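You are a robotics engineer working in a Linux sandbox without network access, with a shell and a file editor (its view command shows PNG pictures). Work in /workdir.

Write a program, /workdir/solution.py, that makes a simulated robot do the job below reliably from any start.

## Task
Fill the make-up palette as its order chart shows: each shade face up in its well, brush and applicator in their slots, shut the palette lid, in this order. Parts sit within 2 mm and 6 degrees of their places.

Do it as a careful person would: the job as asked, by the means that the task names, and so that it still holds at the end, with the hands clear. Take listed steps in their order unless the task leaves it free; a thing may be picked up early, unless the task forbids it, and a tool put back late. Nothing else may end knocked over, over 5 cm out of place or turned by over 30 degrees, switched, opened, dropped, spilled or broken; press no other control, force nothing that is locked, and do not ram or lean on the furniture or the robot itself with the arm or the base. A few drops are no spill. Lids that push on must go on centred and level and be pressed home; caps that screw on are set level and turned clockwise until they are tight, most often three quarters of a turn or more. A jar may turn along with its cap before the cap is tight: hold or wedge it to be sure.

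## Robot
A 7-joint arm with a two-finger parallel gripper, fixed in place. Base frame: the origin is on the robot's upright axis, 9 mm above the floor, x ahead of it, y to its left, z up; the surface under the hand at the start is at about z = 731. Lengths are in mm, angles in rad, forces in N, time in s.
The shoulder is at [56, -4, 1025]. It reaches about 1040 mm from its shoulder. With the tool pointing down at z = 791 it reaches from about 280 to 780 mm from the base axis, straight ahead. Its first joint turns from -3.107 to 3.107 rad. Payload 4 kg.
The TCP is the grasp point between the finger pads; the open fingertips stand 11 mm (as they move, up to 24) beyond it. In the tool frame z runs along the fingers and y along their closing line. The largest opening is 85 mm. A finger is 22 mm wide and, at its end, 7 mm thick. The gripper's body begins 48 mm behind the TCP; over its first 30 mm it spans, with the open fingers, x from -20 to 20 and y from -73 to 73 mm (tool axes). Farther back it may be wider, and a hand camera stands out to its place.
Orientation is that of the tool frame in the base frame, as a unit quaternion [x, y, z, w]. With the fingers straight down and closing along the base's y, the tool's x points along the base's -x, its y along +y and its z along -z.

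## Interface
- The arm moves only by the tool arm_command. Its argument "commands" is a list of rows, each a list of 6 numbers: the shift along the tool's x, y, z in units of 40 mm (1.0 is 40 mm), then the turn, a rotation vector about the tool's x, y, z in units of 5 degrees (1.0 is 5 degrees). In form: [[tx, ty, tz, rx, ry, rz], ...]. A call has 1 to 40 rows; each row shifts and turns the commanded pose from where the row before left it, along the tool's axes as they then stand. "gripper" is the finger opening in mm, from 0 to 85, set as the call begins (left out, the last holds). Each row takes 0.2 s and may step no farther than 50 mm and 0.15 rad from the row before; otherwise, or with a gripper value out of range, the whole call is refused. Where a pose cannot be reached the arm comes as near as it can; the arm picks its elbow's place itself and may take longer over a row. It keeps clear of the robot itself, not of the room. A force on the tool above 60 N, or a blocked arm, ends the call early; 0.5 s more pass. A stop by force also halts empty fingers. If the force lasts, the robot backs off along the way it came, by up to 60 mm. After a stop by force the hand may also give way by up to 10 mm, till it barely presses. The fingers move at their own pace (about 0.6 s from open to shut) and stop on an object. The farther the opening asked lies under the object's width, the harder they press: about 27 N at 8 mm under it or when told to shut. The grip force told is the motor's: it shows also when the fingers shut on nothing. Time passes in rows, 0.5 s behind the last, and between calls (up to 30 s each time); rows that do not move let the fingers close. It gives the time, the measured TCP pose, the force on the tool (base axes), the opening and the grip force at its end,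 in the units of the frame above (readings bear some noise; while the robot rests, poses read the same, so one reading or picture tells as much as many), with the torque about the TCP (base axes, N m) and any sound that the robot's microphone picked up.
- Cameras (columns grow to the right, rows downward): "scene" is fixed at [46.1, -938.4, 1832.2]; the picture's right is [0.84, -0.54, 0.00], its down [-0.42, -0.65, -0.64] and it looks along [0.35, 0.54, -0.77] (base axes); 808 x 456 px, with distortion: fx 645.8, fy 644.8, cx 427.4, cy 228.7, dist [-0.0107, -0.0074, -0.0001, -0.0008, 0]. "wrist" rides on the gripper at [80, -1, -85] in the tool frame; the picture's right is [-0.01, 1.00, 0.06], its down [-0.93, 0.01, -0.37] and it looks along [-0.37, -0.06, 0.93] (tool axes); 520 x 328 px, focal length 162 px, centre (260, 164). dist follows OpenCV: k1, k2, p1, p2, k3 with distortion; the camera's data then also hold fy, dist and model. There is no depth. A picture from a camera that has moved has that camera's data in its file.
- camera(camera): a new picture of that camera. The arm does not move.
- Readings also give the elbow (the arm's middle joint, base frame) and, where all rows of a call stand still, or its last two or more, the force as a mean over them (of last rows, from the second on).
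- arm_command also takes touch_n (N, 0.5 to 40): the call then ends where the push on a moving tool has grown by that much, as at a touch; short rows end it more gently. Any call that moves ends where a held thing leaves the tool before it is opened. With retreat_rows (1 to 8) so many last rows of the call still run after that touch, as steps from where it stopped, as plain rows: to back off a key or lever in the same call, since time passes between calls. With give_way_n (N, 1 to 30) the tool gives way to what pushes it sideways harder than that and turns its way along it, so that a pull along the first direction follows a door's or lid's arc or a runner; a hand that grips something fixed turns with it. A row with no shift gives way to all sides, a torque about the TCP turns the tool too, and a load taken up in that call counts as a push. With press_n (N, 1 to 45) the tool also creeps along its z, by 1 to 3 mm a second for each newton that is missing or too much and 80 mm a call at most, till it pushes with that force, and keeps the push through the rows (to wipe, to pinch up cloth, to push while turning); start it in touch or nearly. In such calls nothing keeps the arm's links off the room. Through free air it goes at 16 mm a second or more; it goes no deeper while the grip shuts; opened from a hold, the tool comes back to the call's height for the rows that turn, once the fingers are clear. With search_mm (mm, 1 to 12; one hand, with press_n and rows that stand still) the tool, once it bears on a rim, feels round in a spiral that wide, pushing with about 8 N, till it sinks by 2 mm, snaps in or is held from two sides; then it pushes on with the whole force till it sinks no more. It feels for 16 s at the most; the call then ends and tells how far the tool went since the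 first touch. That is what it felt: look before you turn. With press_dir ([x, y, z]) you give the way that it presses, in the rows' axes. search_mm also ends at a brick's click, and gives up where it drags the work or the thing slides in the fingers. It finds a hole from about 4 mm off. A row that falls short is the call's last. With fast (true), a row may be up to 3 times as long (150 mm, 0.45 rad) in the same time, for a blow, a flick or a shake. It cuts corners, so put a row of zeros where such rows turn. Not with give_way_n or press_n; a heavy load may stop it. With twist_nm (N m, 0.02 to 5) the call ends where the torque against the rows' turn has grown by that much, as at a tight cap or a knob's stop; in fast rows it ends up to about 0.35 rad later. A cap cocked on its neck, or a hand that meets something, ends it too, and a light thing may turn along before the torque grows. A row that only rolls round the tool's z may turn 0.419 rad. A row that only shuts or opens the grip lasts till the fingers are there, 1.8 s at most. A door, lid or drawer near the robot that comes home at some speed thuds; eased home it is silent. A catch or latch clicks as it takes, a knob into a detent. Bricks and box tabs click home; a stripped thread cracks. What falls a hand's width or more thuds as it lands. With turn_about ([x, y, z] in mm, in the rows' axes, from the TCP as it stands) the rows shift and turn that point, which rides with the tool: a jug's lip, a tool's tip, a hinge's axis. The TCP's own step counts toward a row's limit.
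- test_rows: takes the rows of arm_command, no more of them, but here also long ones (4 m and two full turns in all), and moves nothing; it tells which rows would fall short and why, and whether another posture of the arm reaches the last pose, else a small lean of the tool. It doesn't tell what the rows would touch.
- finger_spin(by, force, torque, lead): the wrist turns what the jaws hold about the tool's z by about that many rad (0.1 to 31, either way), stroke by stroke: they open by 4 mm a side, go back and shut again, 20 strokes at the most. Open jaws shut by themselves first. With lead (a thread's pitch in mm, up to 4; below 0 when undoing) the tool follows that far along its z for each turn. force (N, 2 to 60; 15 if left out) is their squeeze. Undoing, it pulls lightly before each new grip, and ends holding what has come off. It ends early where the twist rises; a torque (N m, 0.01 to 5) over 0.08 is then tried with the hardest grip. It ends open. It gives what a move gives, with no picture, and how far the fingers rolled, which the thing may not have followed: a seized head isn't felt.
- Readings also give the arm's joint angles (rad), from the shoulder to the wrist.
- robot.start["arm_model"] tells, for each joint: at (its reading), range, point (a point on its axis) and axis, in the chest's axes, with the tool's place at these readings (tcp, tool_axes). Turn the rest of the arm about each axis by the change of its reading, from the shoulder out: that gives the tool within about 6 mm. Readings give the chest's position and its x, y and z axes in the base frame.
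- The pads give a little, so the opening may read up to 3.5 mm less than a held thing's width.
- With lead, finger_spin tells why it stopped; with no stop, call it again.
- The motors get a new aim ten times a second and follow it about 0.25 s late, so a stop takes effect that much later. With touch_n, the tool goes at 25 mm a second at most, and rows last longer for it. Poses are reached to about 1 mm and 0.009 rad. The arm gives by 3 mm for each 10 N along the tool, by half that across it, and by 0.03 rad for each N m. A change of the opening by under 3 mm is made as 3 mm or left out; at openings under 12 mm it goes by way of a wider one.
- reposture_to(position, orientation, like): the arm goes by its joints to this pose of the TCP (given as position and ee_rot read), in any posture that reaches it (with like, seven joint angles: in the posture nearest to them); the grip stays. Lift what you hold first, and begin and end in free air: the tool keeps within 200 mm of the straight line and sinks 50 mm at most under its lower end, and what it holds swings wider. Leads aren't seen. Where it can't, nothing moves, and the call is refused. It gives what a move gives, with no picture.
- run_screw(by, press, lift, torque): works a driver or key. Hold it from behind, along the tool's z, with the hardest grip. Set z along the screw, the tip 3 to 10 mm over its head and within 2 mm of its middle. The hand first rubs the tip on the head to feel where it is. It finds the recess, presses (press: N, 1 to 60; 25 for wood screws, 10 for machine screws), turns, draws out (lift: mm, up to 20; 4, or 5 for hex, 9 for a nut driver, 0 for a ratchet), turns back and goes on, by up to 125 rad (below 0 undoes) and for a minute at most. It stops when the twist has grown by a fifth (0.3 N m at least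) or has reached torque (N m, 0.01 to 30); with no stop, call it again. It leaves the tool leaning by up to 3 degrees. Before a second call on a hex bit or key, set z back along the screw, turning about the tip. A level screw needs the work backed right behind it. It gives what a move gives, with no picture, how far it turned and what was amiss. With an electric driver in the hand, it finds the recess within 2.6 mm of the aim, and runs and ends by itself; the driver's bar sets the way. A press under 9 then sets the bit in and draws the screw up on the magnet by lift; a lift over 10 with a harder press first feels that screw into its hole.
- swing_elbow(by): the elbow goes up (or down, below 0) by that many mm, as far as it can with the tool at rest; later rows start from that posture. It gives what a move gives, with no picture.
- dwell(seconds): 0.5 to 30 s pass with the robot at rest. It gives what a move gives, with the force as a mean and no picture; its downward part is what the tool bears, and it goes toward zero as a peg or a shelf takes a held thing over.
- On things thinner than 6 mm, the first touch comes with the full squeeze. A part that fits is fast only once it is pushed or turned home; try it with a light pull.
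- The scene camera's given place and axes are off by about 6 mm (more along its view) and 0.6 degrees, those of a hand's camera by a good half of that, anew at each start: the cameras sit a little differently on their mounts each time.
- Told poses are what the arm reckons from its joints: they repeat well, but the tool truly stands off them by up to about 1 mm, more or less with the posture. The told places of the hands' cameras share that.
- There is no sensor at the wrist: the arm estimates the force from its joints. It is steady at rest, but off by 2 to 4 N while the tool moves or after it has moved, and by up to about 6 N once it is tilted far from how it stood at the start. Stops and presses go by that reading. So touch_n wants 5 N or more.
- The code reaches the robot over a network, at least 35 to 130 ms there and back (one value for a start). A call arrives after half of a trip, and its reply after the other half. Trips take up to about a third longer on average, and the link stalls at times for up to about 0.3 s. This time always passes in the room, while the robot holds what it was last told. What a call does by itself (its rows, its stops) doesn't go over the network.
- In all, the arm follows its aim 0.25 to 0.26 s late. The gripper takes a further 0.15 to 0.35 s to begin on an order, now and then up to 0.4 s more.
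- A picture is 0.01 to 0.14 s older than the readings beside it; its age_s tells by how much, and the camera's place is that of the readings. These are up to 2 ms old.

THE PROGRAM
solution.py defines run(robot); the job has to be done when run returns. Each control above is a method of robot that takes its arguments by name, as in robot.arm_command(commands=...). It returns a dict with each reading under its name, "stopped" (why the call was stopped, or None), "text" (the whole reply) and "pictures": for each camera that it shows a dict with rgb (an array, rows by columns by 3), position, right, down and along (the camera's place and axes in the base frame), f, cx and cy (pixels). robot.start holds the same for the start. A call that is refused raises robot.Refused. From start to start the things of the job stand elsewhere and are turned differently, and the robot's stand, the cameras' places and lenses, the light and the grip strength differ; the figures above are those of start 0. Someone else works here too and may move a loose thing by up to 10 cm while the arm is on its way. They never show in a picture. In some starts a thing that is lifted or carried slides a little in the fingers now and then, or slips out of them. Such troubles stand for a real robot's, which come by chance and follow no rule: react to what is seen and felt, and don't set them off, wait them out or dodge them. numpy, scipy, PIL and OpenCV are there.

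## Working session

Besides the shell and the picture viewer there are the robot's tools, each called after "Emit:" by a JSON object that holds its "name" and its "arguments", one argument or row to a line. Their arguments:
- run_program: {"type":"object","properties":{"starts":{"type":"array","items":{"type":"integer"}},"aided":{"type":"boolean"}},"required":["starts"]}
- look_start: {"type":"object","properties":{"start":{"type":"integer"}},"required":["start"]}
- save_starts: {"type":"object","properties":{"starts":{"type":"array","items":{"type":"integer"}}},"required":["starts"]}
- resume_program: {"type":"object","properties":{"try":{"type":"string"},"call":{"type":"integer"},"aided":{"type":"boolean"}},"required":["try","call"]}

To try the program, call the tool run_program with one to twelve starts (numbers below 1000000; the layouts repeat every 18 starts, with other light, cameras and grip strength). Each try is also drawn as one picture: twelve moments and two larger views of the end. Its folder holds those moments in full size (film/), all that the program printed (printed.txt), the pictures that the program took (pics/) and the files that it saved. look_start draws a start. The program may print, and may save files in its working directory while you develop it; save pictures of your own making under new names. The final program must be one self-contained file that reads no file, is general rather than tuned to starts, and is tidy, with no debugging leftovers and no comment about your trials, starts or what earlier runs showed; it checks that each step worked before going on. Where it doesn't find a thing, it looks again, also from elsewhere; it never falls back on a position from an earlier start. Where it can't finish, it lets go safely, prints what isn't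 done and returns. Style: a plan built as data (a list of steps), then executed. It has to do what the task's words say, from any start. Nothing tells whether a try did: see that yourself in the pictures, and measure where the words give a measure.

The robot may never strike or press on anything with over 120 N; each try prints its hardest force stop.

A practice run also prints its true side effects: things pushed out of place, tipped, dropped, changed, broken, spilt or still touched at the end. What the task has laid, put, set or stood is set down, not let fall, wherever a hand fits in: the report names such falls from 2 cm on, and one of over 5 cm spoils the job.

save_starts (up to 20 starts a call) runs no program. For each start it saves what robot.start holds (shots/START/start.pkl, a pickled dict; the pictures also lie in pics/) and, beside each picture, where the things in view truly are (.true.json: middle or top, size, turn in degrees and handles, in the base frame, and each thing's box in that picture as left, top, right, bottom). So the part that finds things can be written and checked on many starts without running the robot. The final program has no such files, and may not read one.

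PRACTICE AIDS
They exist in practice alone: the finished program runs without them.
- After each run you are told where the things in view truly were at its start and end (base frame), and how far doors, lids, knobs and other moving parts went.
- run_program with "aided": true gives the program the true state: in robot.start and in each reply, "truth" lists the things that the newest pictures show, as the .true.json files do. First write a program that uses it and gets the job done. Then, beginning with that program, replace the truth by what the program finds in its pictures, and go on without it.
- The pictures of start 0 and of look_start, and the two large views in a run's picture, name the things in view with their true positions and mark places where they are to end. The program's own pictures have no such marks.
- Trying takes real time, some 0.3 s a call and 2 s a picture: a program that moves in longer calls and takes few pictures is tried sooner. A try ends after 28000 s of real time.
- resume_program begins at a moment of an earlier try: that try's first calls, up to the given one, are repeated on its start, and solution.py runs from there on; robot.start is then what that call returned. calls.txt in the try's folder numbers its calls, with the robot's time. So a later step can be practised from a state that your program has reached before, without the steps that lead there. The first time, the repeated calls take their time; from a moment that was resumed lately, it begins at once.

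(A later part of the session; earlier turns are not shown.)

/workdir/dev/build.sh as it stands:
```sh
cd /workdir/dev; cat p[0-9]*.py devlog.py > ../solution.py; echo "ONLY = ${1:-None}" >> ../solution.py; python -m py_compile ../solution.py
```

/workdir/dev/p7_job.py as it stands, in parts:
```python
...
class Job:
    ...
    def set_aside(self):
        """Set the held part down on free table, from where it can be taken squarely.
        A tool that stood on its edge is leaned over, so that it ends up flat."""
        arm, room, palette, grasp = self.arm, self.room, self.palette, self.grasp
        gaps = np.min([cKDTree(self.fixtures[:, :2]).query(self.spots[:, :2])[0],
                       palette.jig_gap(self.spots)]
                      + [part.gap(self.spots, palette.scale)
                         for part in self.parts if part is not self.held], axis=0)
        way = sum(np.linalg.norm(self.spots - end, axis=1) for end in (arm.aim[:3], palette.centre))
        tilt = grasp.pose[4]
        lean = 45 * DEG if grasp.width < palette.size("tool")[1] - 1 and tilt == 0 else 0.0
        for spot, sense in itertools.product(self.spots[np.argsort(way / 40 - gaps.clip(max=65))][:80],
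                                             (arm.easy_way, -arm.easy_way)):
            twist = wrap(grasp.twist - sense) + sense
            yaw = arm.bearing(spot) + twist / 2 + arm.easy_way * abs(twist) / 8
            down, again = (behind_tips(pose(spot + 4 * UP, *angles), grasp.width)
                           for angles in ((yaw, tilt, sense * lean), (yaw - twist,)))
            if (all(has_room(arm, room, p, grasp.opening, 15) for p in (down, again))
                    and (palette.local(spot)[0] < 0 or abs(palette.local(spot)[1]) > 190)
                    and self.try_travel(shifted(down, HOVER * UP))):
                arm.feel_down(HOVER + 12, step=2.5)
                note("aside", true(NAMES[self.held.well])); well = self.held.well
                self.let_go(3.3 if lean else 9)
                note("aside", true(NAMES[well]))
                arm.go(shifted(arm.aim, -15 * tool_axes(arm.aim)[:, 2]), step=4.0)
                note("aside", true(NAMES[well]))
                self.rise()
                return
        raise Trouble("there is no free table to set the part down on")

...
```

Emit:
{"name": "run_program", "arguments": {
  "starts": [8,13,30,108],
  "aided": true
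}}

```text
start 8: the program ran to its end; ended at 207 s after 125 calls; force stops 0; side effects: none; picture: runs/018_start8/film.png
truly, at the start (base frame, mm): cream eyeshadow middle [719.0, 215.0, 744.0], turned 119.0 degrees; gold eyeshadow middle [518.0, 206.0, 744.0], turned -116.0 degrees; orange eyeshadow middle [456.0, -196.0, 744.0], turned 60.0 degrees; pink eyeshadow middle [393.0, -293.0, 744.0], turned 99.0 degrees; red eyeshadow middle [604.0, -185.0, 744.0], turned -169.0 degrees; purple eyeshadow middle [473.0, -280.0, 744.0], turned 53.0 degrees; teal eyeshadow middle [647.0, 283.0, 744.0], turned 102.0 degrees; brown eyeshadow middle [444.0, 102.0, 744.0], turned 61.0 degrees; black eyeshadow middle [405.0, 288.0, 744.0], turned -87.0 degrees; pink blusher middle [622.0, 157.0, 744.0], turned 106.0 degrees; brown bronzer middle [573.0, 228.0, 744.0], turned -149.0 degrees; eye brush middle [549.0, -248.0, 745.0], turned -87.0 degrees; sponge applicator middle [588.0, -364.0, 743.0], turned -76.0 degrees; palette lid middle [690.0, -1.0, 807.0], turned to 125.0 degrees (shut 0.0, open 125.0); palette case middle [579.0, 7.0, 750.0], turned -94.0 degrees; green eyeshadow middle [660.0, 222.0, 744.0], turned -94.0 degrees
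truly, at the end (base frame, mm): cream eyeshadow middle [719.0, 215.0, 744.0], turned 119.0 degrees; gold eyeshadow middle [518.0, 206.0, 744.0], turned -116.0 degrees; orange eyeshadow middle [456.0, -196.0, 744.0], turned 60.0 degrees; pink eyeshadow middle [393.0, -293.0, 744.0], turned 99.0 degrees; red eyeshadow middle [604.0, -185.0, 744.0], turned -169.0 degrees; purple eyeshadow middle [473.0, -280.0, 744.0], turned 53.0 degrees; teal eyeshadow middle [647.0, 283.0, 744.0], turned 102.0 degrees; brown eyeshadow middle [444.0, 102.0, 744.0], turned 61.0 degrees; black eyeshadow middle [405.0, 288.0, 744.0], turned -87.0 degrees; pink blusher middle [622.0, 157.0, 744.0], turned 106.0 degrees; brown bronzer middle [573.0, 228.0, 744.0], turned -149.0 degrees; eye brush middle [614.0, 87.0, 754.0], turned -94.0 degrees; sponge applicator middle [556.0, 92.0, 754.0], turned -94.0 degrees; palette lid middle [690.0, -1.0, 807.0], turned to 125.0 degrees (shut 0.0, open 125.0); palette case middle [579.0, 7.0, 750.0], turned -94.0 degrees; green eyeshadow middle [660.0, 222.0, 744.0], turned -94.0 degrees
truly, parts that move: palette lid turns from 0 (shut) to 125 (open) degrees: 125 at the start, 125 to 125 on the way, 125 at the end
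The palette is filled and shut.

start 13: the program ran to its end; ended at 233 s after 141 calls; force stops 0; side effects: none; picture: runs/018_start13/film.png
truly, at the start (base frame, mm): cream eyeshadow middle [496.0, 149.0, 737.0], turned 148.0 degrees; gold eyeshadow middle [588.0, 480.0, 737.0], turned 22.0 degrees; orange eyeshadow middle [801.0, -33.0, 737.0], turned 20.0 degrees; pink eyeshadow middle [729.0, -43.0, 737.0], turned -13.0 degrees; red eyeshadow middle [419.0, 250.0, 737.0], turned -38.0 degrees; purple eyeshadow middle [621.0, -29.0, 737.0], turned -59.0 degrees; teal eyeshadow middle [728.0, 429.0, 737.0], turned 125.0 degrees; brown eyeshadow middle [502.0, 225.0, 737.0], turned 72.0 degrees; black eyeshadow middle [599.0, 368.0, 737.0], turned 171.0 degrees; pink blusher middle [405.0, 81.0, 737.0], turned 66.0 degrees; brown bronzer middle [608.0, 534.0, 737.0], turned -111.0 degrees; eye brush middle [656.0, -107.0, 743.0], turned -49.0 degrees; sponge applicator middle [636.0, -196.0, 736.0], turned -81.0 degrees; palette lid middle [697.0, 173.0, 803.0], turned to 112.2 degrees (shut 0.0, open 125.0); palette case middle [607.0, 167.0, 742.0], turned -86.0 degrees; blue eyeshadow middle [530.0, 10.0, 737.0], turned -139.0 degrees
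truly, at the end (base frame, mm): cream eyeshadow middle [496.0, 149.0, 737.0], turned 148.0 degrees; gold eyeshadow middle [588.0, 480.0, 737.0], turned 22.0 degrees; orange eyeshadow middle [801.0, -33.0, 737.0], turned 20.0 degrees; pink eyeshadow middle [729.0, -43.0, 737.0], turned -13.0 degrees; red eyeshadow middle [419.0, 250.0, 737.0], turned -38.0 degrees; purple eyeshadow middle [621.0, -29.0, 737.0], turned -59.0 degrees; teal eyeshadow middle [728.0, 429.0, 737.0], turned 125.0 degrees; brown eyeshadow middle [502.0, 225.0, 737.0], turned 72.0 degrees; black eyeshadow middle [599.0, 368.0, 737.0], turned 171.0 degrees; pink blusher middle [405.0, 81.0, 737.0], turned 66.0 degrees; brown bronzer middle [608.0, 534.0, 737.0], turned -111.0 degrees; eye brush middle [628.0, 245.0, 746.0], turned -86.0 degrees; sponge applicator middle [574.0, 242.0, 746.0], turned -86.0 degrees; palette lid middle [699.0, 173.0, 802.0], turned to 113.7 degrees (shut 0.0, open 125.0); palette case middle [607.0, 167.0, 742.0], turned -86.0 degrees; green eyeshadow middle [702.0, 362.0, 737.0], turned -57.0 degrees
truly, parts that move: palette lid turns from 0 (shut) to 125 (open) degrees: 112.2 at the start, 112.2 to 113.7 on the way, 113.7 at the end
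The palette is filled and shut.

start 30: the program ran to its end; ended at 183 s after 109 calls; force stops 0; side effects: none; picture: runs/018_start30/film.png
truly, at the start (base frame, mm): cream eyeshadow middle [484.0, -52.0, 739.0], turned -40.0 degrees; gold eyeshadow middle [460.0, 381.0, 739.0], turned -96.0 degrees; orange eyeshadow middle [660.0, 394.0, 739.0], turned 79.0 degrees; pink eyeshadow middle [439.0, 318.0, 739.0], turned -121.0 degrees; red eyeshadow middle [405.0, 476.0, 739.0], turned -8.0 degrees; purple eyeshadow middle [386.0, -41.0, 739.0], turned -51.0 degrees; teal eyeshadow middle [549.0, 569.0, 739.0], turned -128.0 degrees; brown eyeshadow middle [335.0, -110.0, 739.0], turned 26.0 degrees; black eyeshadow middle [642.0, 331.0, 739.0], turned -94.0 degrees; pink blusher middle [775.0, 46.0, 739.0], turned -40.0 degrees; brown bronzer middle [695.0, 469.0, 739.0], turned -118.0 degrees; eye brush middle [606.0, 2.0, 738.0], turned -98.0 degrees; sponge applicator middle [574.0, -132.0, 747.0], turned -92.0 degrees; palette lid middle [651.0, 201.0, 800.0], turned to 125.0 degrees (shut 0.0, open 125.0); palette case middle [543.0, 199.0, 744.0], turned -89.0 degrees; green eyeshadow middle [601.0, 395.0, 739.0], turned -47.0 degrees
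truly, at the end (base frame, mm): cream eyeshadow middle [484.0, -52.0, 739.0], turned -40.0 degrees; gold eyeshadow middle [460.0, 381.0, 739.0], turned -96.0 degrees; orange eyeshadow middle [660.0, 394.0, 739.0], turned 79.0 degrees; pink eyeshadow middle [439.0, 318.0, 739.0], turned -121.0 degrees; red eyeshadow middle [405.0, 476.0, 739.0], turned -8.0 degrees; purple eyeshadow middle [386.0, -41.0, 739.0], turned -51.0 degrees; teal eyeshadow middle [549.0, 569.0, 739.0], turned -128.0 degrees; brown eyeshadow middle [335.0, -110.0, 739.0], turned 26.0 degrees; black eyeshadow middle [642.0, 331.0, 739.0], turned -94.0 degrees; pink blusher middle [775.0, 46.0, 739.0], turned -40.0 degrees; brown bronzer middle [695.0, 469.0, 739.0], turned -118.0 degrees; eye brush middle [570.0, 280.0, 749.0], turned -90.0 degrees; sponge applicator middle [513.0, 279.0, 749.0], turned -89.0 degrees; palette lid middle [651.0, 201.0, 800.0], turned to 125.0 degrees (shut 0.0, open 125.0); palette case middle [543.0, 199.0, 744.0], turned -89.0 degrees; green eyeshadow middle [601.0, 395.0, 739.0], turned -47.0 degrees
truly, parts that move: palette lid turns from 0 (shut) to 125 (open) degrees: 125 at the start, 125 to 125 on the way, 125 at the end
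The palette is filled and shut.

start 108: the program ran to its end; ended at 229 s after 144 calls; force stops 0; side effects: none; picture: runs/018_start108/film.png
truly, at the start (base frame, mm): cream eyeshadow middle [379.0, -517.0, 736.0], turned 161.0 degrees; gold eyeshadow middle [348.0, 133.0, 736.0], turned -135.0 degrees; orange eyeshadow middle [582.0, 133.0, 736.0], turned -139.0 degrees; pink eyeshadow middle [730.0, -10.0, 736.0], turned 176.0 degrees; red eyeshadow middle [377.0, -113.0, 736.0], turned 16.0 degrees; purple eyeshadow middle [404.0, -225.0, 736.0], turned -78.0 degrees; teal eyeshadow middle [740.0, -310.0, 736.0], turned -3.0 degrees; brown eyeshadow middle [387.0, -18.0, 736.0], turned 45.0 degrees; black eyeshadow middle [323.0, -249.0, 736.0], turned -61.0 degrees; pink blusher middle [762.0, 161.0, 736.0], turned 119.0 degrees; brown bronzer middle [722.0, 99.0, 736.0], turned 39.0 degrees; eye brush middle [604.0, -434.0, 734.0], turned -75.0 degrees; sponge applicator middle [506.0, -514.0, 737.0], turned -92.0 degrees; palette lid middle [637.0, -169.0, 807.0], turned to 111.2 degrees (shut 0.0, open 125.0); blue eyeshadow middle [453.0, -340.0, 736.0], turned -86.0 degrees; palette case middle [541.0, -163.0, 741.0], turned -94.0 degrees
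truly, at the end (base frame, mm): gold eyeshadow middle [348.0, 133.0, 736.0], turned -135.0 degrees; orange eyeshadow middle [582.0, 133.0, 736.0], turned -139.0 degrees; pink eyeshadow middle [730.0, -10.0, 736.0], turned 176.0 degrees; red eyeshadow middle [377.0, -113.0, 736.0], turned 16.0 degrees; purple eyeshadow middle [404.0, -225.0, 736.0], turned -78.0 degrees; teal eyeshadow middle [740.0, -310.0, 736.0], turned -3.0 degrees; brown eyeshadow middle [387.0, -18.0, 736.0], turned 45.0 degrees; black eyeshadow middle [323.0, -249.0, 736.0], turned -61.0 degrees; pink blusher middle [762.0, 161.0, 736.0], turned 119.0 degrees; brown bronzer middle [722.0, 99.0, 736.0], turned 39.0 degrees; eye brush middle [575.0, -83.0, 746.0], turned -93.0 degrees; sponge applicator middle [517.0, -79.0, 746.0], turned -94.0 degrees; palette lid middle [641.0, -169.0, 805.0], turned to 115.1 degrees (shut 0.0, open 125.0); palette case middle [541.0, -163.0, 741.0], turned -94.0 degrees; green eyeshadow middle [631.0, 8.0, 736.0], turned -74.0 degrees; palette order chart middle [885.0, -252.0, 861.0], turned -97.0 degrees
truly, parts that move: palette lid turns from 0 (shut) to 125 (open) degrees: 111.2 at the start, 111.2 to 115.1 on the way, 115.1 at the end
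The palette is filled and shut.
```

```bash
cd /workdir/runs; for r in $(ls -d * | tail -4); do echo $r; awk '/STEP fill/{f=1} f' $r/dev.txt | grep '^locate.*None\|^grasp\|^pick\|TROUBLE\|^aside' | head -30 | sed 's/TRUE \[\[[^]]*\],//; s/G(\[[^]]*\]//' | tr '\n' ';' | tr -s ' ' | cut -c1-900; echo; done
```

```text
018_start108
grasp [15. 0. 0.] w10.6 o26 tw0 False);pick 10.5 10.63 0.57 -75.0, 0];aside -125.0, 0];aside -125.0, 0];aside -125.0, 0];grasp [-35. 0. 0.] w10.6 o26 tw0 True);pick 10.5 10.63 0.57 -125.0, 0];grasp [ -2. -12. 0.] w10.6 o26 tw0 False);pick 6.5 6.38 2.37 -95.0, 88];aside -179.0, 88];aside -139.0, 90];aside -139.0, 90];grasp [-48. 0. 0.] w10.6 o26 tw0 False);pick 6.5 6.38 0.57 -137.0, 90];aside -138.0, 45];aside -138.0, 38];aside -138.0, 0];grasp [-48. 0. 0.] w10.6 o26 tw0 True);pick 10.5 10.63 0.47 -138.0, 0];

018_start13
grasp [47. 32. 0.] w9.9 o25 tw0 False);pick 10.8 9.86 2.68 -47.0, 20];aside -103.0, 20];aside -98.0, 0];aside -98.0, 0];grasp [-8. 0. 0.] w9.9 o25 tw0 True);pick 10.0 9.86 0.58 -97.0, 0];grasp [-81. 0. 0.] w47.3 o62 tw-90 False);pick 47.2 47.31 0.48 -81.0, 0];aside -43.0, 0];aside -43.0, 0];aside -43.0, 0];grasp [47. 0. 0.] w9.9 o25 tw0 True);pick 10.0 9.86 0.58 -43.0, 0];

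018_start30
grasp [-8. 0. 0.] w10.4 o25 tw0 True);pick 10.3 10.36 0.26 -98.0, 0];locate 12 None;grasp [-1. 32. 0.] w10.4 o25 tw0 False);pick 10.3 10.36 2.46 -90.0, 23];aside -89.0, 23];aside -90.0, 0];aside -90.0, 0];grasp [-1. 0. 0.] w10.4 o25 tw0 True);pick 10.3 10.36 0.16 -91.0, 0];

018_start8
grasp [-9. 0. 0.] w10.7 o26 tw0 False);pick 6.4 6.43 0.4 72.0, 90];aside -100.0, 45];aside -99.0, 42];aside -100.0, 0];grasp [-10. 0. 0.] w10.7 o26 tw0 True);pick 10.8 10.71 0.5 -100.0, 0];grasp [-76. 24. 0.] w51.4 o66 tw-90 False);pick 51.2 51.43 3.43 -76.0, 1];aside -43.0, 1];aside -43.0, 0];aside -43.0, 0];grasp [46. 0. 0.] w10.7 o26 tw0 True);pick 10.8 10.71 0.6 -44.0, 0];
```

```bash
cd /workdir/dev; sed -i '/note("aside", true(NAMES\[well\]))/d; s/note("aside", true(NAMES\[self.held.well\])); well = self.held.well/note("aside", true(NAMES[self.held.well]))/' p7_job.py; bash build.sh
```

```text
(no output)
```

Emit:
{"name": "run_program", "arguments": {
  "starts": [19,23,25,27,32,33,34,35],
  "aided": true
}}

```text
start 19: the program ran to its end; ended at 1828 s after 1169 calls; force stops 0; side effects: none; picture: runs/019_start19/film.png
truly, at the start (base frame, mm): cream eyeshadow middle [435.0, 209.0, 748.0], turned 53.0 degrees; gold eyeshadow middle [447.0, 43.0, 748.0], turned -162.0 degrees; orange eyeshadow middle [684.0, 382.0, 748.0], turned 87.0 degrees; pink eyeshadow middle [669.0, 108.0, 748.0], turned -42.0 degrees; red eyeshadow middle [474.0, 478.0, 748.0], turned -130.0 degrees; purple eyeshadow middle [633.0, 571.0, 748.0], turned -144.0 degrees; teal eyeshadow middle [763.0, -20.0, 748.0], turned -98.0 degrees; brown eyeshadow middle [540.0, 492.0, 748.0], turned 123.0 degrees; black eyeshadow middle [355.0, 581.0, 748.0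], turned 64.0 degrees; pink blusher middle [476.0, 555.0, 748.0], turned -46.0 degrees; brown bronzer middle [338.0, 221.0, 748.0], turned 102.0 degrees; eye brush middle [483.0, -3.0, 747.0], turned -118.0 degrees; sponge applicator middle [673.0, -29.0, 747.0], turned -103.0 degrees; palette lid middle [644.0, 266.0, 818.0], turned to 112.3 degrees (shut 0.0, open 125.0); blue eyeshadow middle [546.0, 101.0, 748.0], turned -68.0 degrees; palette case middle [548.0, 265.0, 754.0], turned -89.0 degrees
truly, at the end (base frame, mm): cream eyeshadow middle [584.0, 313.0, 759.0], turned 39.0 degrees; gold eyeshadow middle [584.0, 277.0, 759.0], turned -177.0 degrees; orange eyeshadow middle [584.0, 240.0, 759.0], turned 132.0 degrees; pink eyeshadow middle [548.0, 313.0, 759.0], turned -80.0 degrees; red eyeshadow middle [548.0, 277.0, 759.0], turned -142.0 degrees; purple eyeshadow middle [548.0, 240.0, 759.0], turned -139.0 degrees; teal eyeshadow middle [511.0, 313.0, 759.0], turned -122.0 degrees; brown eyeshadow middle [511.0, 276.0, 759.0], turned 93.0 degrees; black eyeshadow middle [511.0, 240.0, 759.0], turned 111.0 degrees; pink blusher middle [500.0, 561.0, 748.0], turned 108.0 degrees; brown bronzer middle [520.0, 197.0, 759.0], turned 91.0 degrees; eye brush middle [575.0, 346.0, 758.0], turned -90.0 degrees; sponge applicator middle [518.0, 345.0, 758.0], turned -89.0 degrees; palette lid middle [547.0, 264.0, 766.0], turned to -0.0 degrees (shut 0.0, open 125.0); palette case middle [548.0, 264.0, 754.0], turned -89.0 degrees; blue eyeshadow middle [546.0, 101.0, 748.0], turned -68.0 degrees
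truly, parts that move: palette lid turns from 0 (shut) to 125 (open) degrees: 112.3 at the start, -0 to 118.5 on the way, -0 at the end
trouble (0,) the part cannot be taken squarely
trouble (0,) the part cannot be taken squarely
trouble (0,) the part cannot be taken squarely
trouble (0,) the part cannot be taken squarely
trouble (0,) the part cannot be taken squarely
trouble (0,) the part cannot be taken squarely
trouble (0,) the part cannot be taken squarely
trouble (0,) the part cannot be taken squarely
trouble (5,) the fingers did not close on the part
The palette is filled and shut.

start 23: the program ran to its end; ended at 762 s after 512 calls; force stops 0; side effects: none; picture: runs/019_start23/film.png
truly, at the start (base frame, mm): cream eyeshadow middle [749.0, 31.0, 744.0], turned -87.0 degrees; gold eyeshadow middle [367.0, 1.0, 744.0], turned 166.0 degrees; orange eyeshadow middle [581.0, -242.0, 744.0], turned 0.0 degrees; pink eyeshadow middle [602.0, 308.0, 744.0], turned 112.0 degrees; red eyeshadow middle [449.0, 416.0, 744.0], turned -130.0 degrees; purple eyeshadow middle [549.0, 373.0, 744.0], turned 3.0 degrees; teal eyeshadow middle [688.0, -41.0, 744.0], turned 25.0 degrees; brown eyeshadow middle [677.0, 429.0, 744.0], turned 87.0 degrees; black eyeshadow middle [757.0, 172.0, 744.0], turned -38.0 degrees; pink blusher middle [471.0, 153.0, 744.0], turned 19.0 degrees; brown bronzer middle [513.0, 303.0, 744.0], turned 34.0 degrees; eye brush middle [487.0, -88.0, 743.0], turned -69.0 degrees; sponge applicator middle [702.0, -172.0, 743.0], turned -83.0 degrees; palette lid middle [685.0, 132.0, 810.0], turned to 113.5 degrees (shut 0.0, open 125.0); green eyeshadow middle [618.0, 373.0, 744.0], turned -125.0 degrees; palette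 case middle [593.0, 128.0, 749.0], turned -87.0 degrees
truly, at the end (base frame, mm): cream eyeshadow middle [625.0, 175.0, 754.0], turned -105.0 degrees; gold eyeshadow middle [627.0, 141.0, 754.0], turned 160.0 degrees; orange eyeshadow middle [628.0, 106.0, 754.0], turned 4.0 degrees; pink eyeshadow middle [590.0, 173.0, 754.0], turned 101.0 degrees; red eyeshadow middle [592.0, 139.0, 754.0], turned -147.0 degrees; purple eyeshadow middle [594.0, 104.0, 754.0], turned -9.0 degrees; teal eyeshadow middle [556.0, 172.0, 754.0], turned 29.0 degrees; brown eyeshadow middle [557.0, 137.0, 754.0], turned 94.0 degrees; black eyeshadow middle [559.0, 102.0, 754.0], turned -32.0 degrees; pink blusher middle [623.0, 65.0, 754.0], turned 93.0 degrees; brown bronzer middle [569.0, 62.0, 754.0], turned 93.0 degrees; eye brush middle [616.0, 205.0, 753.0], turned -87.0 degrees; sponge applicator middle [561.0, 203.0, 753.0], turned -87.0 degrees; palette lid middle [592.0, 127.0, 761.0], turned to -0.0 degrees (shut 0.0, open 125.0); palette case middle [593.0, 127.0, 749.0], turned -87.0 degrees; blue eyeshadow middle [519.0, -32.0, 744.0], turned -81.0 degrees
truly, parts that move: palette lid turns from 0 (shut) to 125 (open) degrees: 113.5 at the start, -0 to 114.2 on the way, -0 at the end
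trouble (9,) the fingers did not close on the part
The palette is filled and shut.

start 25: the program ran to its end; ended at 834 s after 530 calls; force stops 0; side effects: none; picture: runs/019_start25/film.png
truly, at the start (base frame, mm): cream eyeshadow middle [427.0, 49.0, 739.0], turned -83.0 degrees; gold eyeshadow middle [761.0, 306.0, 739.0], turned -86.0 degrees; orange eyeshadow middle [783.0, 219.0, 739.0], turned -83.0 degrees; pink eyeshadow middle [342.0, 195.0, 739.0], turned -83.0 degrees; red eyeshadow middle [781.0, 146.0, 739.0], turned 59.0 degrees; purple eyeshadow middle [680.0, -142.0, 739.0], turned -161.0 degrees; teal eyeshadow middle [439.0, -33.0, 739.0], turned -126.0 degrees; brown eyeshadow middle [553.0, -183.0, 739.0], turned 60.0 degrees; black eyeshadow middle [608.0, 356.0, 739.0], turned 144.0 degrees; pink blusher middle [730.0, 103.0, 739.0], turned -128.0 degrees; brown bronzer middle [751.0, -114.0, 739.0], turned -168.0 degrees; eye brush middle [447.0, -156.0, 738.0], turned -131.0 degrees; sponge applicator middle [700.0, -240.0, 738.0], turned -60.0 degrees; palette lid middle [674.0, 56.0, 800.0], turned to 116.6 degrees (shut 0.0, open 125.0); green eyeshadow middle [661.0, 240.0, 739.0], turned -71.0 degrees
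truly, at the end (base frame, mm): cream eyeshadow middle [617.0, 101.0, 749.0], turned -85.0 degrees; gold eyeshadow middle [617.0, 68.0, 749.0], turned -91.0 degrees; orange eyeshadow middle [616.0, 35.0, 749.0], turned -68.0 degrees; pink eyeshadow middle [584.0, 102.0, 749.0], turned -99.0 degrees; red eyeshadow middle [584.0, 69.0, 749.0], turned 79.0 degrees; purple eyeshadow middle [583.0, 35.0, 749.0], turned -162.0 degrees; teal eyeshadow middle [551.0, 103.0, 749.0], turned -128.0 degrees; brown eyeshadow middle [550.0, 69.0, 749.0], turned 75.0 degrees; black eyeshadow middle [549.0, 36.0, 749.0], turned 128.0 degrees; pink blusher middle [607.0, -4.0, 749.0], turned -91.0 degrees; brown bronzer middle [557.0, -3.0, 749.0], turned 89.0 degrees; eye brush middle [610.0, 130.0, 748.0], turned -91.0 degrees; sponge applicator middle [559.0, 132.0, 748.0], turned -91.0 degrees; palette lid middle [582.0, 57.0, 755.0], turned to -0.0 degrees (shut 0.0, open 125.0); palette case middle [583.0, 57.0, 744.0], turned -91.0 degrees; blue eyeshadow middle [586.0, -132.0, 739.0], turned -71.0 degrees
truly, parts that move: palette lid turns from 0 (shut) to 125 (open) degrees: 116.6 at the start, -0 to 116.7 on the way, -0 at the end
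The palette is filled and shut.

start 27: the program ran to its end; ended at 758 s after 530 calls; force stops 0; side effects: none; picture: runs/019_start27/film.png
truly, at the start (base frame, mm): cream eyeshadow middle [444.0, 313.0, 738.0], turned -168.0 degrees; gold eyeshadow middle [479.0, 389.0, 738.0], turned -93.0 degrees; orange eyeshadow middle [837.0, 288.0, 738.0], turned 5.0 degrees; pink eyeshadow middle [757.0, -34.0, 738.0], turned 110.0 degrees; red eyeshadow middle [409.0, -68.0, 738.0], turned -150.0 degrees; purple eyeshadow middle [466.0, 208.0, 738.0], turned -2.0 degrees; teal eyeshadow middle [452.0, 121.0, 738.0], turned 144.0 degrees; brown eyeshadow middle [727.0, -333.0, 738.0], turned -155.0 degrees; black eyeshadow middle [594.0, -146.0, 738.0], turned 74.0 degrees; pink blusher middle [460.0, -9.0, 738.0], turned 27.0 degrees; brown bronzer middle [575.0, 297.0, 738.0], turned -29.0 degrees; eye brush middle [691.0, -154.0, 736.0], turned -53.0 degrees; sponge applicator middle [540.0, -169.0, 736.0], turned -89.0 degrees; palette lid middle [706.0, 44.0, 803.0], turned to 121.1 degrees (shut 0.0, open 125.0); blue eyeshadow middle [521.0, -121.0, 738.0], turned -65.0 degrees; palette case middle [600.0, 48.0, 743.0], turned -92.0 degrees
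truly, at the end (base frame, mm): cream eyeshadow middle [640.0, 95.0, 749.0], turned 175.0 degrees; gold eyeshadow middle [639.0, 58.0, 749.0], turned -110.0 degrees; orange eyeshadow middle [638.0, 21.0, 749.0], turned -9.0 degrees; pink eyeshadow middle [604.0, 97.0, 749.0], turned 115.0 degrees; red eyeshadow middle [602.0, 60.0, 749.0], turned -152.0 degrees; purple eyeshadow middle [600.0, 23.0, 749.0], turned -19.0 degrees; teal eyeshadow middle [566.0, 98.0, 749.0], turned 132.0 degrees; brown eyeshadow middle [565.0, 61.0, 749.0], turned -102.0 degrees; black eyeshadow middle [563.0, 24.0, 749.0], turned 87.0 degrees; pink blusher middle [628.0, -22.0, 749.0], turned 88.0 degrees; brown bronzer middle [571.0, -20.0, 749.0], turned -92.0 degrees; eye brush middle [634.0, 128.0, 748.0], turned -92.0 degrees; sponge applicator middle [575.0, 130.0, 748.0], turned -92.0 degrees; palette lid middle [600.0, 47.0, 756.0], turned to -0.0 degrees (shut 0.0, open 125.0); palette case middle [602.0, 47.0, 743.0], turned -92.0 degrees; blue eyeshadow middle [521.0, -121.0, 738.0], turned -65.0 degrees
truly, parts that move: palette lid turns from 0 (shut) to 125 (open) degrees: 121.1 at the start, -0 to 125 on the way, -0 at the end
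trouble (0,) the fingers did not close on the part
trouble (5,) stopped in row 17: the held thing left the tool; t
The palette is filled and shut.

start 32: the program ran to its end; ended at 677 s after 461 calls; force stops 0; side effects: none; picture: runs/019_start32/film.png
truly, at the start (base frame, mm): cream eyeshadow middle [838.0, -215.0, 749.0], turned -26.0 degrees; gold eyeshadow middle [722.0, -110.0, 749.0], turned -167.0 degrees; orange eyeshadow middle [721.0, 121.0, 749.0], turned -115.0 degrees; pink eyeshadow middle [686.0, 292.0, 749.0], turned 35.0 degrees; red eyeshadow middle [506.0, 240.0, 749.0], turned 67.0 degrees; purple eyeshadow middle [562.0, -166.0, 749.0], turned 113.0 degrees; teal eyeshadow middle [456.0, -60.0, 749.0], turned 3.0 degrees; brown eyeshadow middle [489.0, 319.0, 749.0], turned -111.0 degrees; black eyeshadow middle [655.0, -141.0, 749.0], turned -53.0 degrees; pink blusher middle [684.0, 395.0, 749.0], turned -173.0 degrees; brown bronzer middle [578.0, 378.0, 749.0], turned 117.0 degrees; eye brush middle [647.0, -182.0, 748.0], turned -87.0 degrees; sponge applicator middle [735.0, -214.0, 748.0], turned -101.0 degrees; palette lid middle [685.0, 57.0, 813.0], turned to 119.6 degrees (shut 0.0, open 125.0); green eyeshadow middle [634.0, 252.0, 749.0], turned -118.0 degrees
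truly, at the end (base frame, mm): cream eyeshadow middle [615.0, 98.0, 760.0], turned 12.0 degrees; gold eyeshadow middle [618.0, 63.0, 760.0], turned 139.0 degrees; orange eyeshadow middle [622.0, 27.0, 760.0], turned -163.0 degrees; pink eyeshadow middle [580.0, 95.0, 760.0], turned 30.0 degrees; red eyeshadow middle [583.0, 59.0, 760.0], turned 51.0 degrees; purple eyeshadow middle [586.0, 23.0, 760.0], turned 119.0 degrees; teal eyeshadow middle [544.0, 91.0, 760.0], turned 9.0 degrees; brown eyeshadow middle [548.0, 56.0, 760.0], turned -120.0 degrees; black eyeshadow middle [551.0, 20.0, 760.0], turned -47.0 degrees; pink blusher middle [618.0, -16.0, 760.0], turned -85.0 degrees; brown bronzer middle [563.0, -21.0, 760.0], turned 95.0 degrees; eye brush middle [605.0, 128.0, 759.0], turned -84.0 degrees; sponge applicator middle [549.0, 123.0, 759.0], turned -85.0 degrees; palette lid middle [583.0, 47.0, 767.0], turned to -0.0 degrees (shut 0.0, open 125.0); palette case middle [584.0, 47.0, 755.0], turned -85.0 degrees; blue eyeshadow middle [510.0, -90.0, 749.0], turned -69.0 degrees
truly, parts that move: palette lid turns from 0 (shut) to 125 (open) degrees: 119.6 at the start, -0 to 125 on the way, -0 at the end
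trouble (9,) stopped in row 3: the held thing left the tool; th
The palette is filled and shut.

start 33: the program ran to its end; ended at 655 s after 449 calls; force stops 0; side effects: none; picture: runs/019_start33/film.png
truly, at the start (base frame, mm): cream eyeshadow middle [601.0, 479.0, 737.0], turned -9.0 degrees; gold eyeshadow middle [635.0, 4.0, 737.0], turned 142.0 degrees; orange eyeshadow middle [615.0, 360.0, 737.0], turned 25.0 degrees; pink eyeshadow middle [553.0, -116.0, 737.0], turned -160.0 degrees; red eyeshadow middle [456.0, 183.0, 737.0], turned -15.0 degrees; purple eyeshadow middle [469.0, 332.0, 737.0], turned -65.0 degrees; teal eyeshadow middle [491.0, 485.0, 737.0], turned -134.0 degrees; brown eyeshadow middle [480.0, 94.0, 737.0], turned 86.0 degrees; black eyeshadow middle [563.0, 401.0, 737.0], turned 106.0 degrees; pink blusher middle [516.0, 587.0, 737.0], turned -23.0 degrees; brown bronzer middle [736.0, -91.0, 737.0], turned -101.0 degrees; eye brush middle [605.0, -91.0, 736.0], turned -87.0 degrees; sponge applicator middle [747.0, -208.0, 736.0], turned -86.0 degrees; palette lid middle [711.0, 164.0, 801.0], turned to 118.4 degrees (shut 0.0, open 125.0); blue eyeshadow middle [517.0, 11.0, 737.0], turned -71.0 degrees; grey swab cup middle [539.0, -352.0, 756.0], turned -34.0 degrees
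truly, at the end (base frame, mm): cream eyeshadow middle [647.0, 208.0, 748.0], turned 65.0 degrees; gold eyeshadow middle [648.0, 174.0, 748.0], turned 145.0 degrees; orange eyeshadow middle [650.0, 138.0, 748.0], turned 13.0 degrees; pink eyeshadow middle [612.0, 207.0, 748.0], turned -157.0 degrees; red eyeshadow middle [613.0, 172.0, 748.0], turned -26.0 degrees; purple eyeshadow middle [614.0, 137.0, 748.0], turned -78.0 degrees; teal eyeshadow middle [577.0, 206.0, 748.0], turned -162.0 degrees; brown eyeshadow middle [578.0, 171.0, 748.0], turned 74.0 degrees; black eyeshadow middle [579.0, 136.0, 748.0], turned 94.0 degrees; pink blusher middle [643.0, 96.0, 748.0], turned -88.0 degrees; brown bronzer middle [589.0, 95.0, 748.0], turned -88.0 degrees; eye brush middle [638.0, 240.0, 747.0], turned -88.0 degrees; sponge applicator middle [583.0, 237.0, 747.0], turned -88.0 degrees; palette lid middle [613.0, 160.0, 754.0], turned to -0.0 degrees (shut 0.0, open 125.0); palette case middle [614.0, 160.0, 743.0], turned -88.0 degrees; blue eyeshadow middle [517.0, 11.0, 737.0], turned -71.0 degrees
truly, parts that move: palette lid turns from 0 (shut) to 125 (open) degrees: 118.4 at the start, -0 to 121 on the way, -0 at the end
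The palette is filled and shut.

start 34: the program ran to its end; ended at 719 s after 483 calls; force stops 0; side effects: none; picture: runs/019_start34/film.png
truly, at the start (base frame, mm): cream eyeshadow middle [532.0, -228.0, 751.0], turned 127.0 degrees; gold eyeshadow middle [524.0, 364.0, 751.0], turned -122.0 degrees; orange eyeshadow middle [420.0, 207.0, 751.0], turned 36.0 degrees; pink eyeshadow middle [717.0, 9.0, 751.0], turned -70.0 degrees; red eyeshadow middle [394.0, -262.0, 751.0], turned -149.0 degrees; purple eyeshadow middle [346.0, 213.0, 751.0], turned -24.0 degrees; teal eyeshadow middle [406.0, 119.0, 751.0], turned 5.0 degrees; brown eyeshadow middle [659.0, 288.0, 751.0], turned -42.0 degrees; black eyeshadow middle [453.0, -87.0, 751.0], turned -157.0 degrees; pink blusher middle [423.0, 7.0, 751.0], turned -156.0 degrees; brown bronzer middle [672.0, -135.0, 751.0], turned 26.0 degrees; eye brush middle [697.0, -216.0, 750.0], turned -125.0 degrees; sponge applicator middle [650.0, -266.0, 750.0], turned -74.0 degrees; palette lid middle [676.0, 99.0, 816.0], turned to 120.2 degrees (shut 0.0, open 125.0); palette case middle [573.0, 91.0, 757.0], turned -86.0 degrees; blue eyeshadow middle [589.0, -75.0, 751.0], turned -30.0 degrees
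truly, at the end (base frame, mm): cream eyeshadow middle [607.0, 143.0, 762.0], turned 145.0 degrees; gold eyeshadow middle [609.0, 107.0, 762.0], turned -143.0 degrees; orange eyeshadow middle [611.0, 70.0, 762.0], turned 19.0 degrees; pink eyeshadow middle [570.0, 141.0, 762.0], turned -119.0 degrees; red eyeshadow middle [573.0, 105.0, 762.0], turned -125.0 degrees; purple eyeshadow middle [575.0, 68.0, 762.0], turned -41.0 degrees; teal eyeshadow middle [534.0, 138.0, 762.0], turned -7.0 degrees; brown eyeshadow middle [536.0, 102.0, 762.0], turned -54.0 degrees; black eyeshadow middle [538.0, 66.0, 762.0], turned -148.0 degrees; pink blusher middle [605.0, 27.0, 762.0], turned -86.0 degrees; brown bronzer middle [549.0, 24.0, 762.0], turned 94.0 degrees; eye brush middle [597.0, 175.0, 761.0], turned -87.0 degrees; sponge applicator middle [539.0, 171.0, 761.0], turned -86.0 degrees; palette lid middle [572.0, 92.0, 769.0], turned to -0.0 degrees (shut 0.0, open 125.0); palette case middle [573.0, 92.0, 757.0], turned -86.0 degrees; blue eyeshadow middle [588.0, -75.0, 751.0], turned -30.0 degrees
truly, parts that move: palette lid turns from 0 (shut) to 125 (open) degrees: 120.2 at the start, -0 to 125 on the way, -0 at the end
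The palette is filled and shut.

start 35: the program ran to its end; ended at 702 s after 476 calls; force stops 0; side effects: none; picture: runs/019_start35/film.png
truly, at the start (base frame, mm): cream eyeshadow middle [719.0, 170.0, 746.0], turned 172.0 degrees; gold eyeshadow middle [679.0, -490.0, 746.0], turned -36.0 degrees; orange eyeshadow middle [672.0, 245.0, 746.0], turned 81.0 degrees; pink eyeshadow middle [472.0, -61.0, 746.0], turned 70.0 degrees; red eyeshadow middle [752.0, -190.0, 746.0], turned -175.0 degrees; purple eyeshadow middle [641.0, 37.0, 746.0], turned -7.0 degrees; teal eyeshadow middle [526.0, 42.0, 746.0], turned -160.0 degrees; brown eyeshadow middle [485.0, -153.0, 746.0], turned -122.0 degrees; black eyeshadow middle [665.0, -361.0, 746.0], turned 75.0 degrees; pink blusher middle [828.0, 53.0, 746.0], turned 13.0 degrees; brown bronzer middle [438.0, 121.0, 746.0], turned -118.0 degrees; eye brush middle [712.0, -417.0, 745.0], turned -69.0 degrees; sponge applicator middle [607.0, -353.0, 745.0], turned -68.0 degrees; palette lid middle [698.0, -139.0, 808.0], turned to 113.3 degrees (shut 0.0, open 125.0); green eyeshadow middle [732.0, 29.0, 746.0], turned -105.0 degrees; palette case middle [612.0, -131.0, 751.0], turned -95.0 degrees
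truly, at the end (base frame, mm): cream eyeshadow middle [649.0, -91.0, 755.0], turned 166.0 degrees; gold eyeshadow middle [646.0, -123.0, 755.0], turned -21.0 degrees; orange eyeshadow middle [643.0, -156.0, 755.0], turned 60.0 degrees; pink eyeshadow middle [616.0, -88.0, 755.0], turned 64.0 degrees; red eyeshadow middle [614.0, -120.0, 755.0], turned -134.0 degrees; purple eyeshadow middle [611.0, -153.0, 755.0], turned -13.0 degrees; teal eyeshadow middle [584.0, -85.0, 755.0], turned -165.0 degrees; brown eyeshadow middle [582.0, -117.0, 755.0], turned -112.0 degrees; black eyeshadow middle [578.0, -150.0, 755.0], turned 86.0 degrees; pink blusher middle [632.0, -193.0, 755.0], turned 85.0 degrees; brown bronzer middle [582.0, -189.0, 755.0], turned -95.0 degrees; eye brush middle [645.0, -61.0, 755.0], turned -95.0 degrees; sponge applicator middle [593.0, -57.0, 755.0], turned -95.0 degrees; palette lid middle [612.0, -131.0, 762.0], turned to -0.0 degrees (shut 0.0, open 125.0); palette case middle [613.0, -131.0, 751.0], turned -95.0 degrees; blue eyeshadow middle [606.0, -276.0, 746.0], turned -75.0 degrees
truly, parts that move: palette lid turns from 0 (shut) to 125 (open) degrees: 113.3 at the start, -0 to 114.4 on the way, -0 at the end
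The palette is filled and shut.
```

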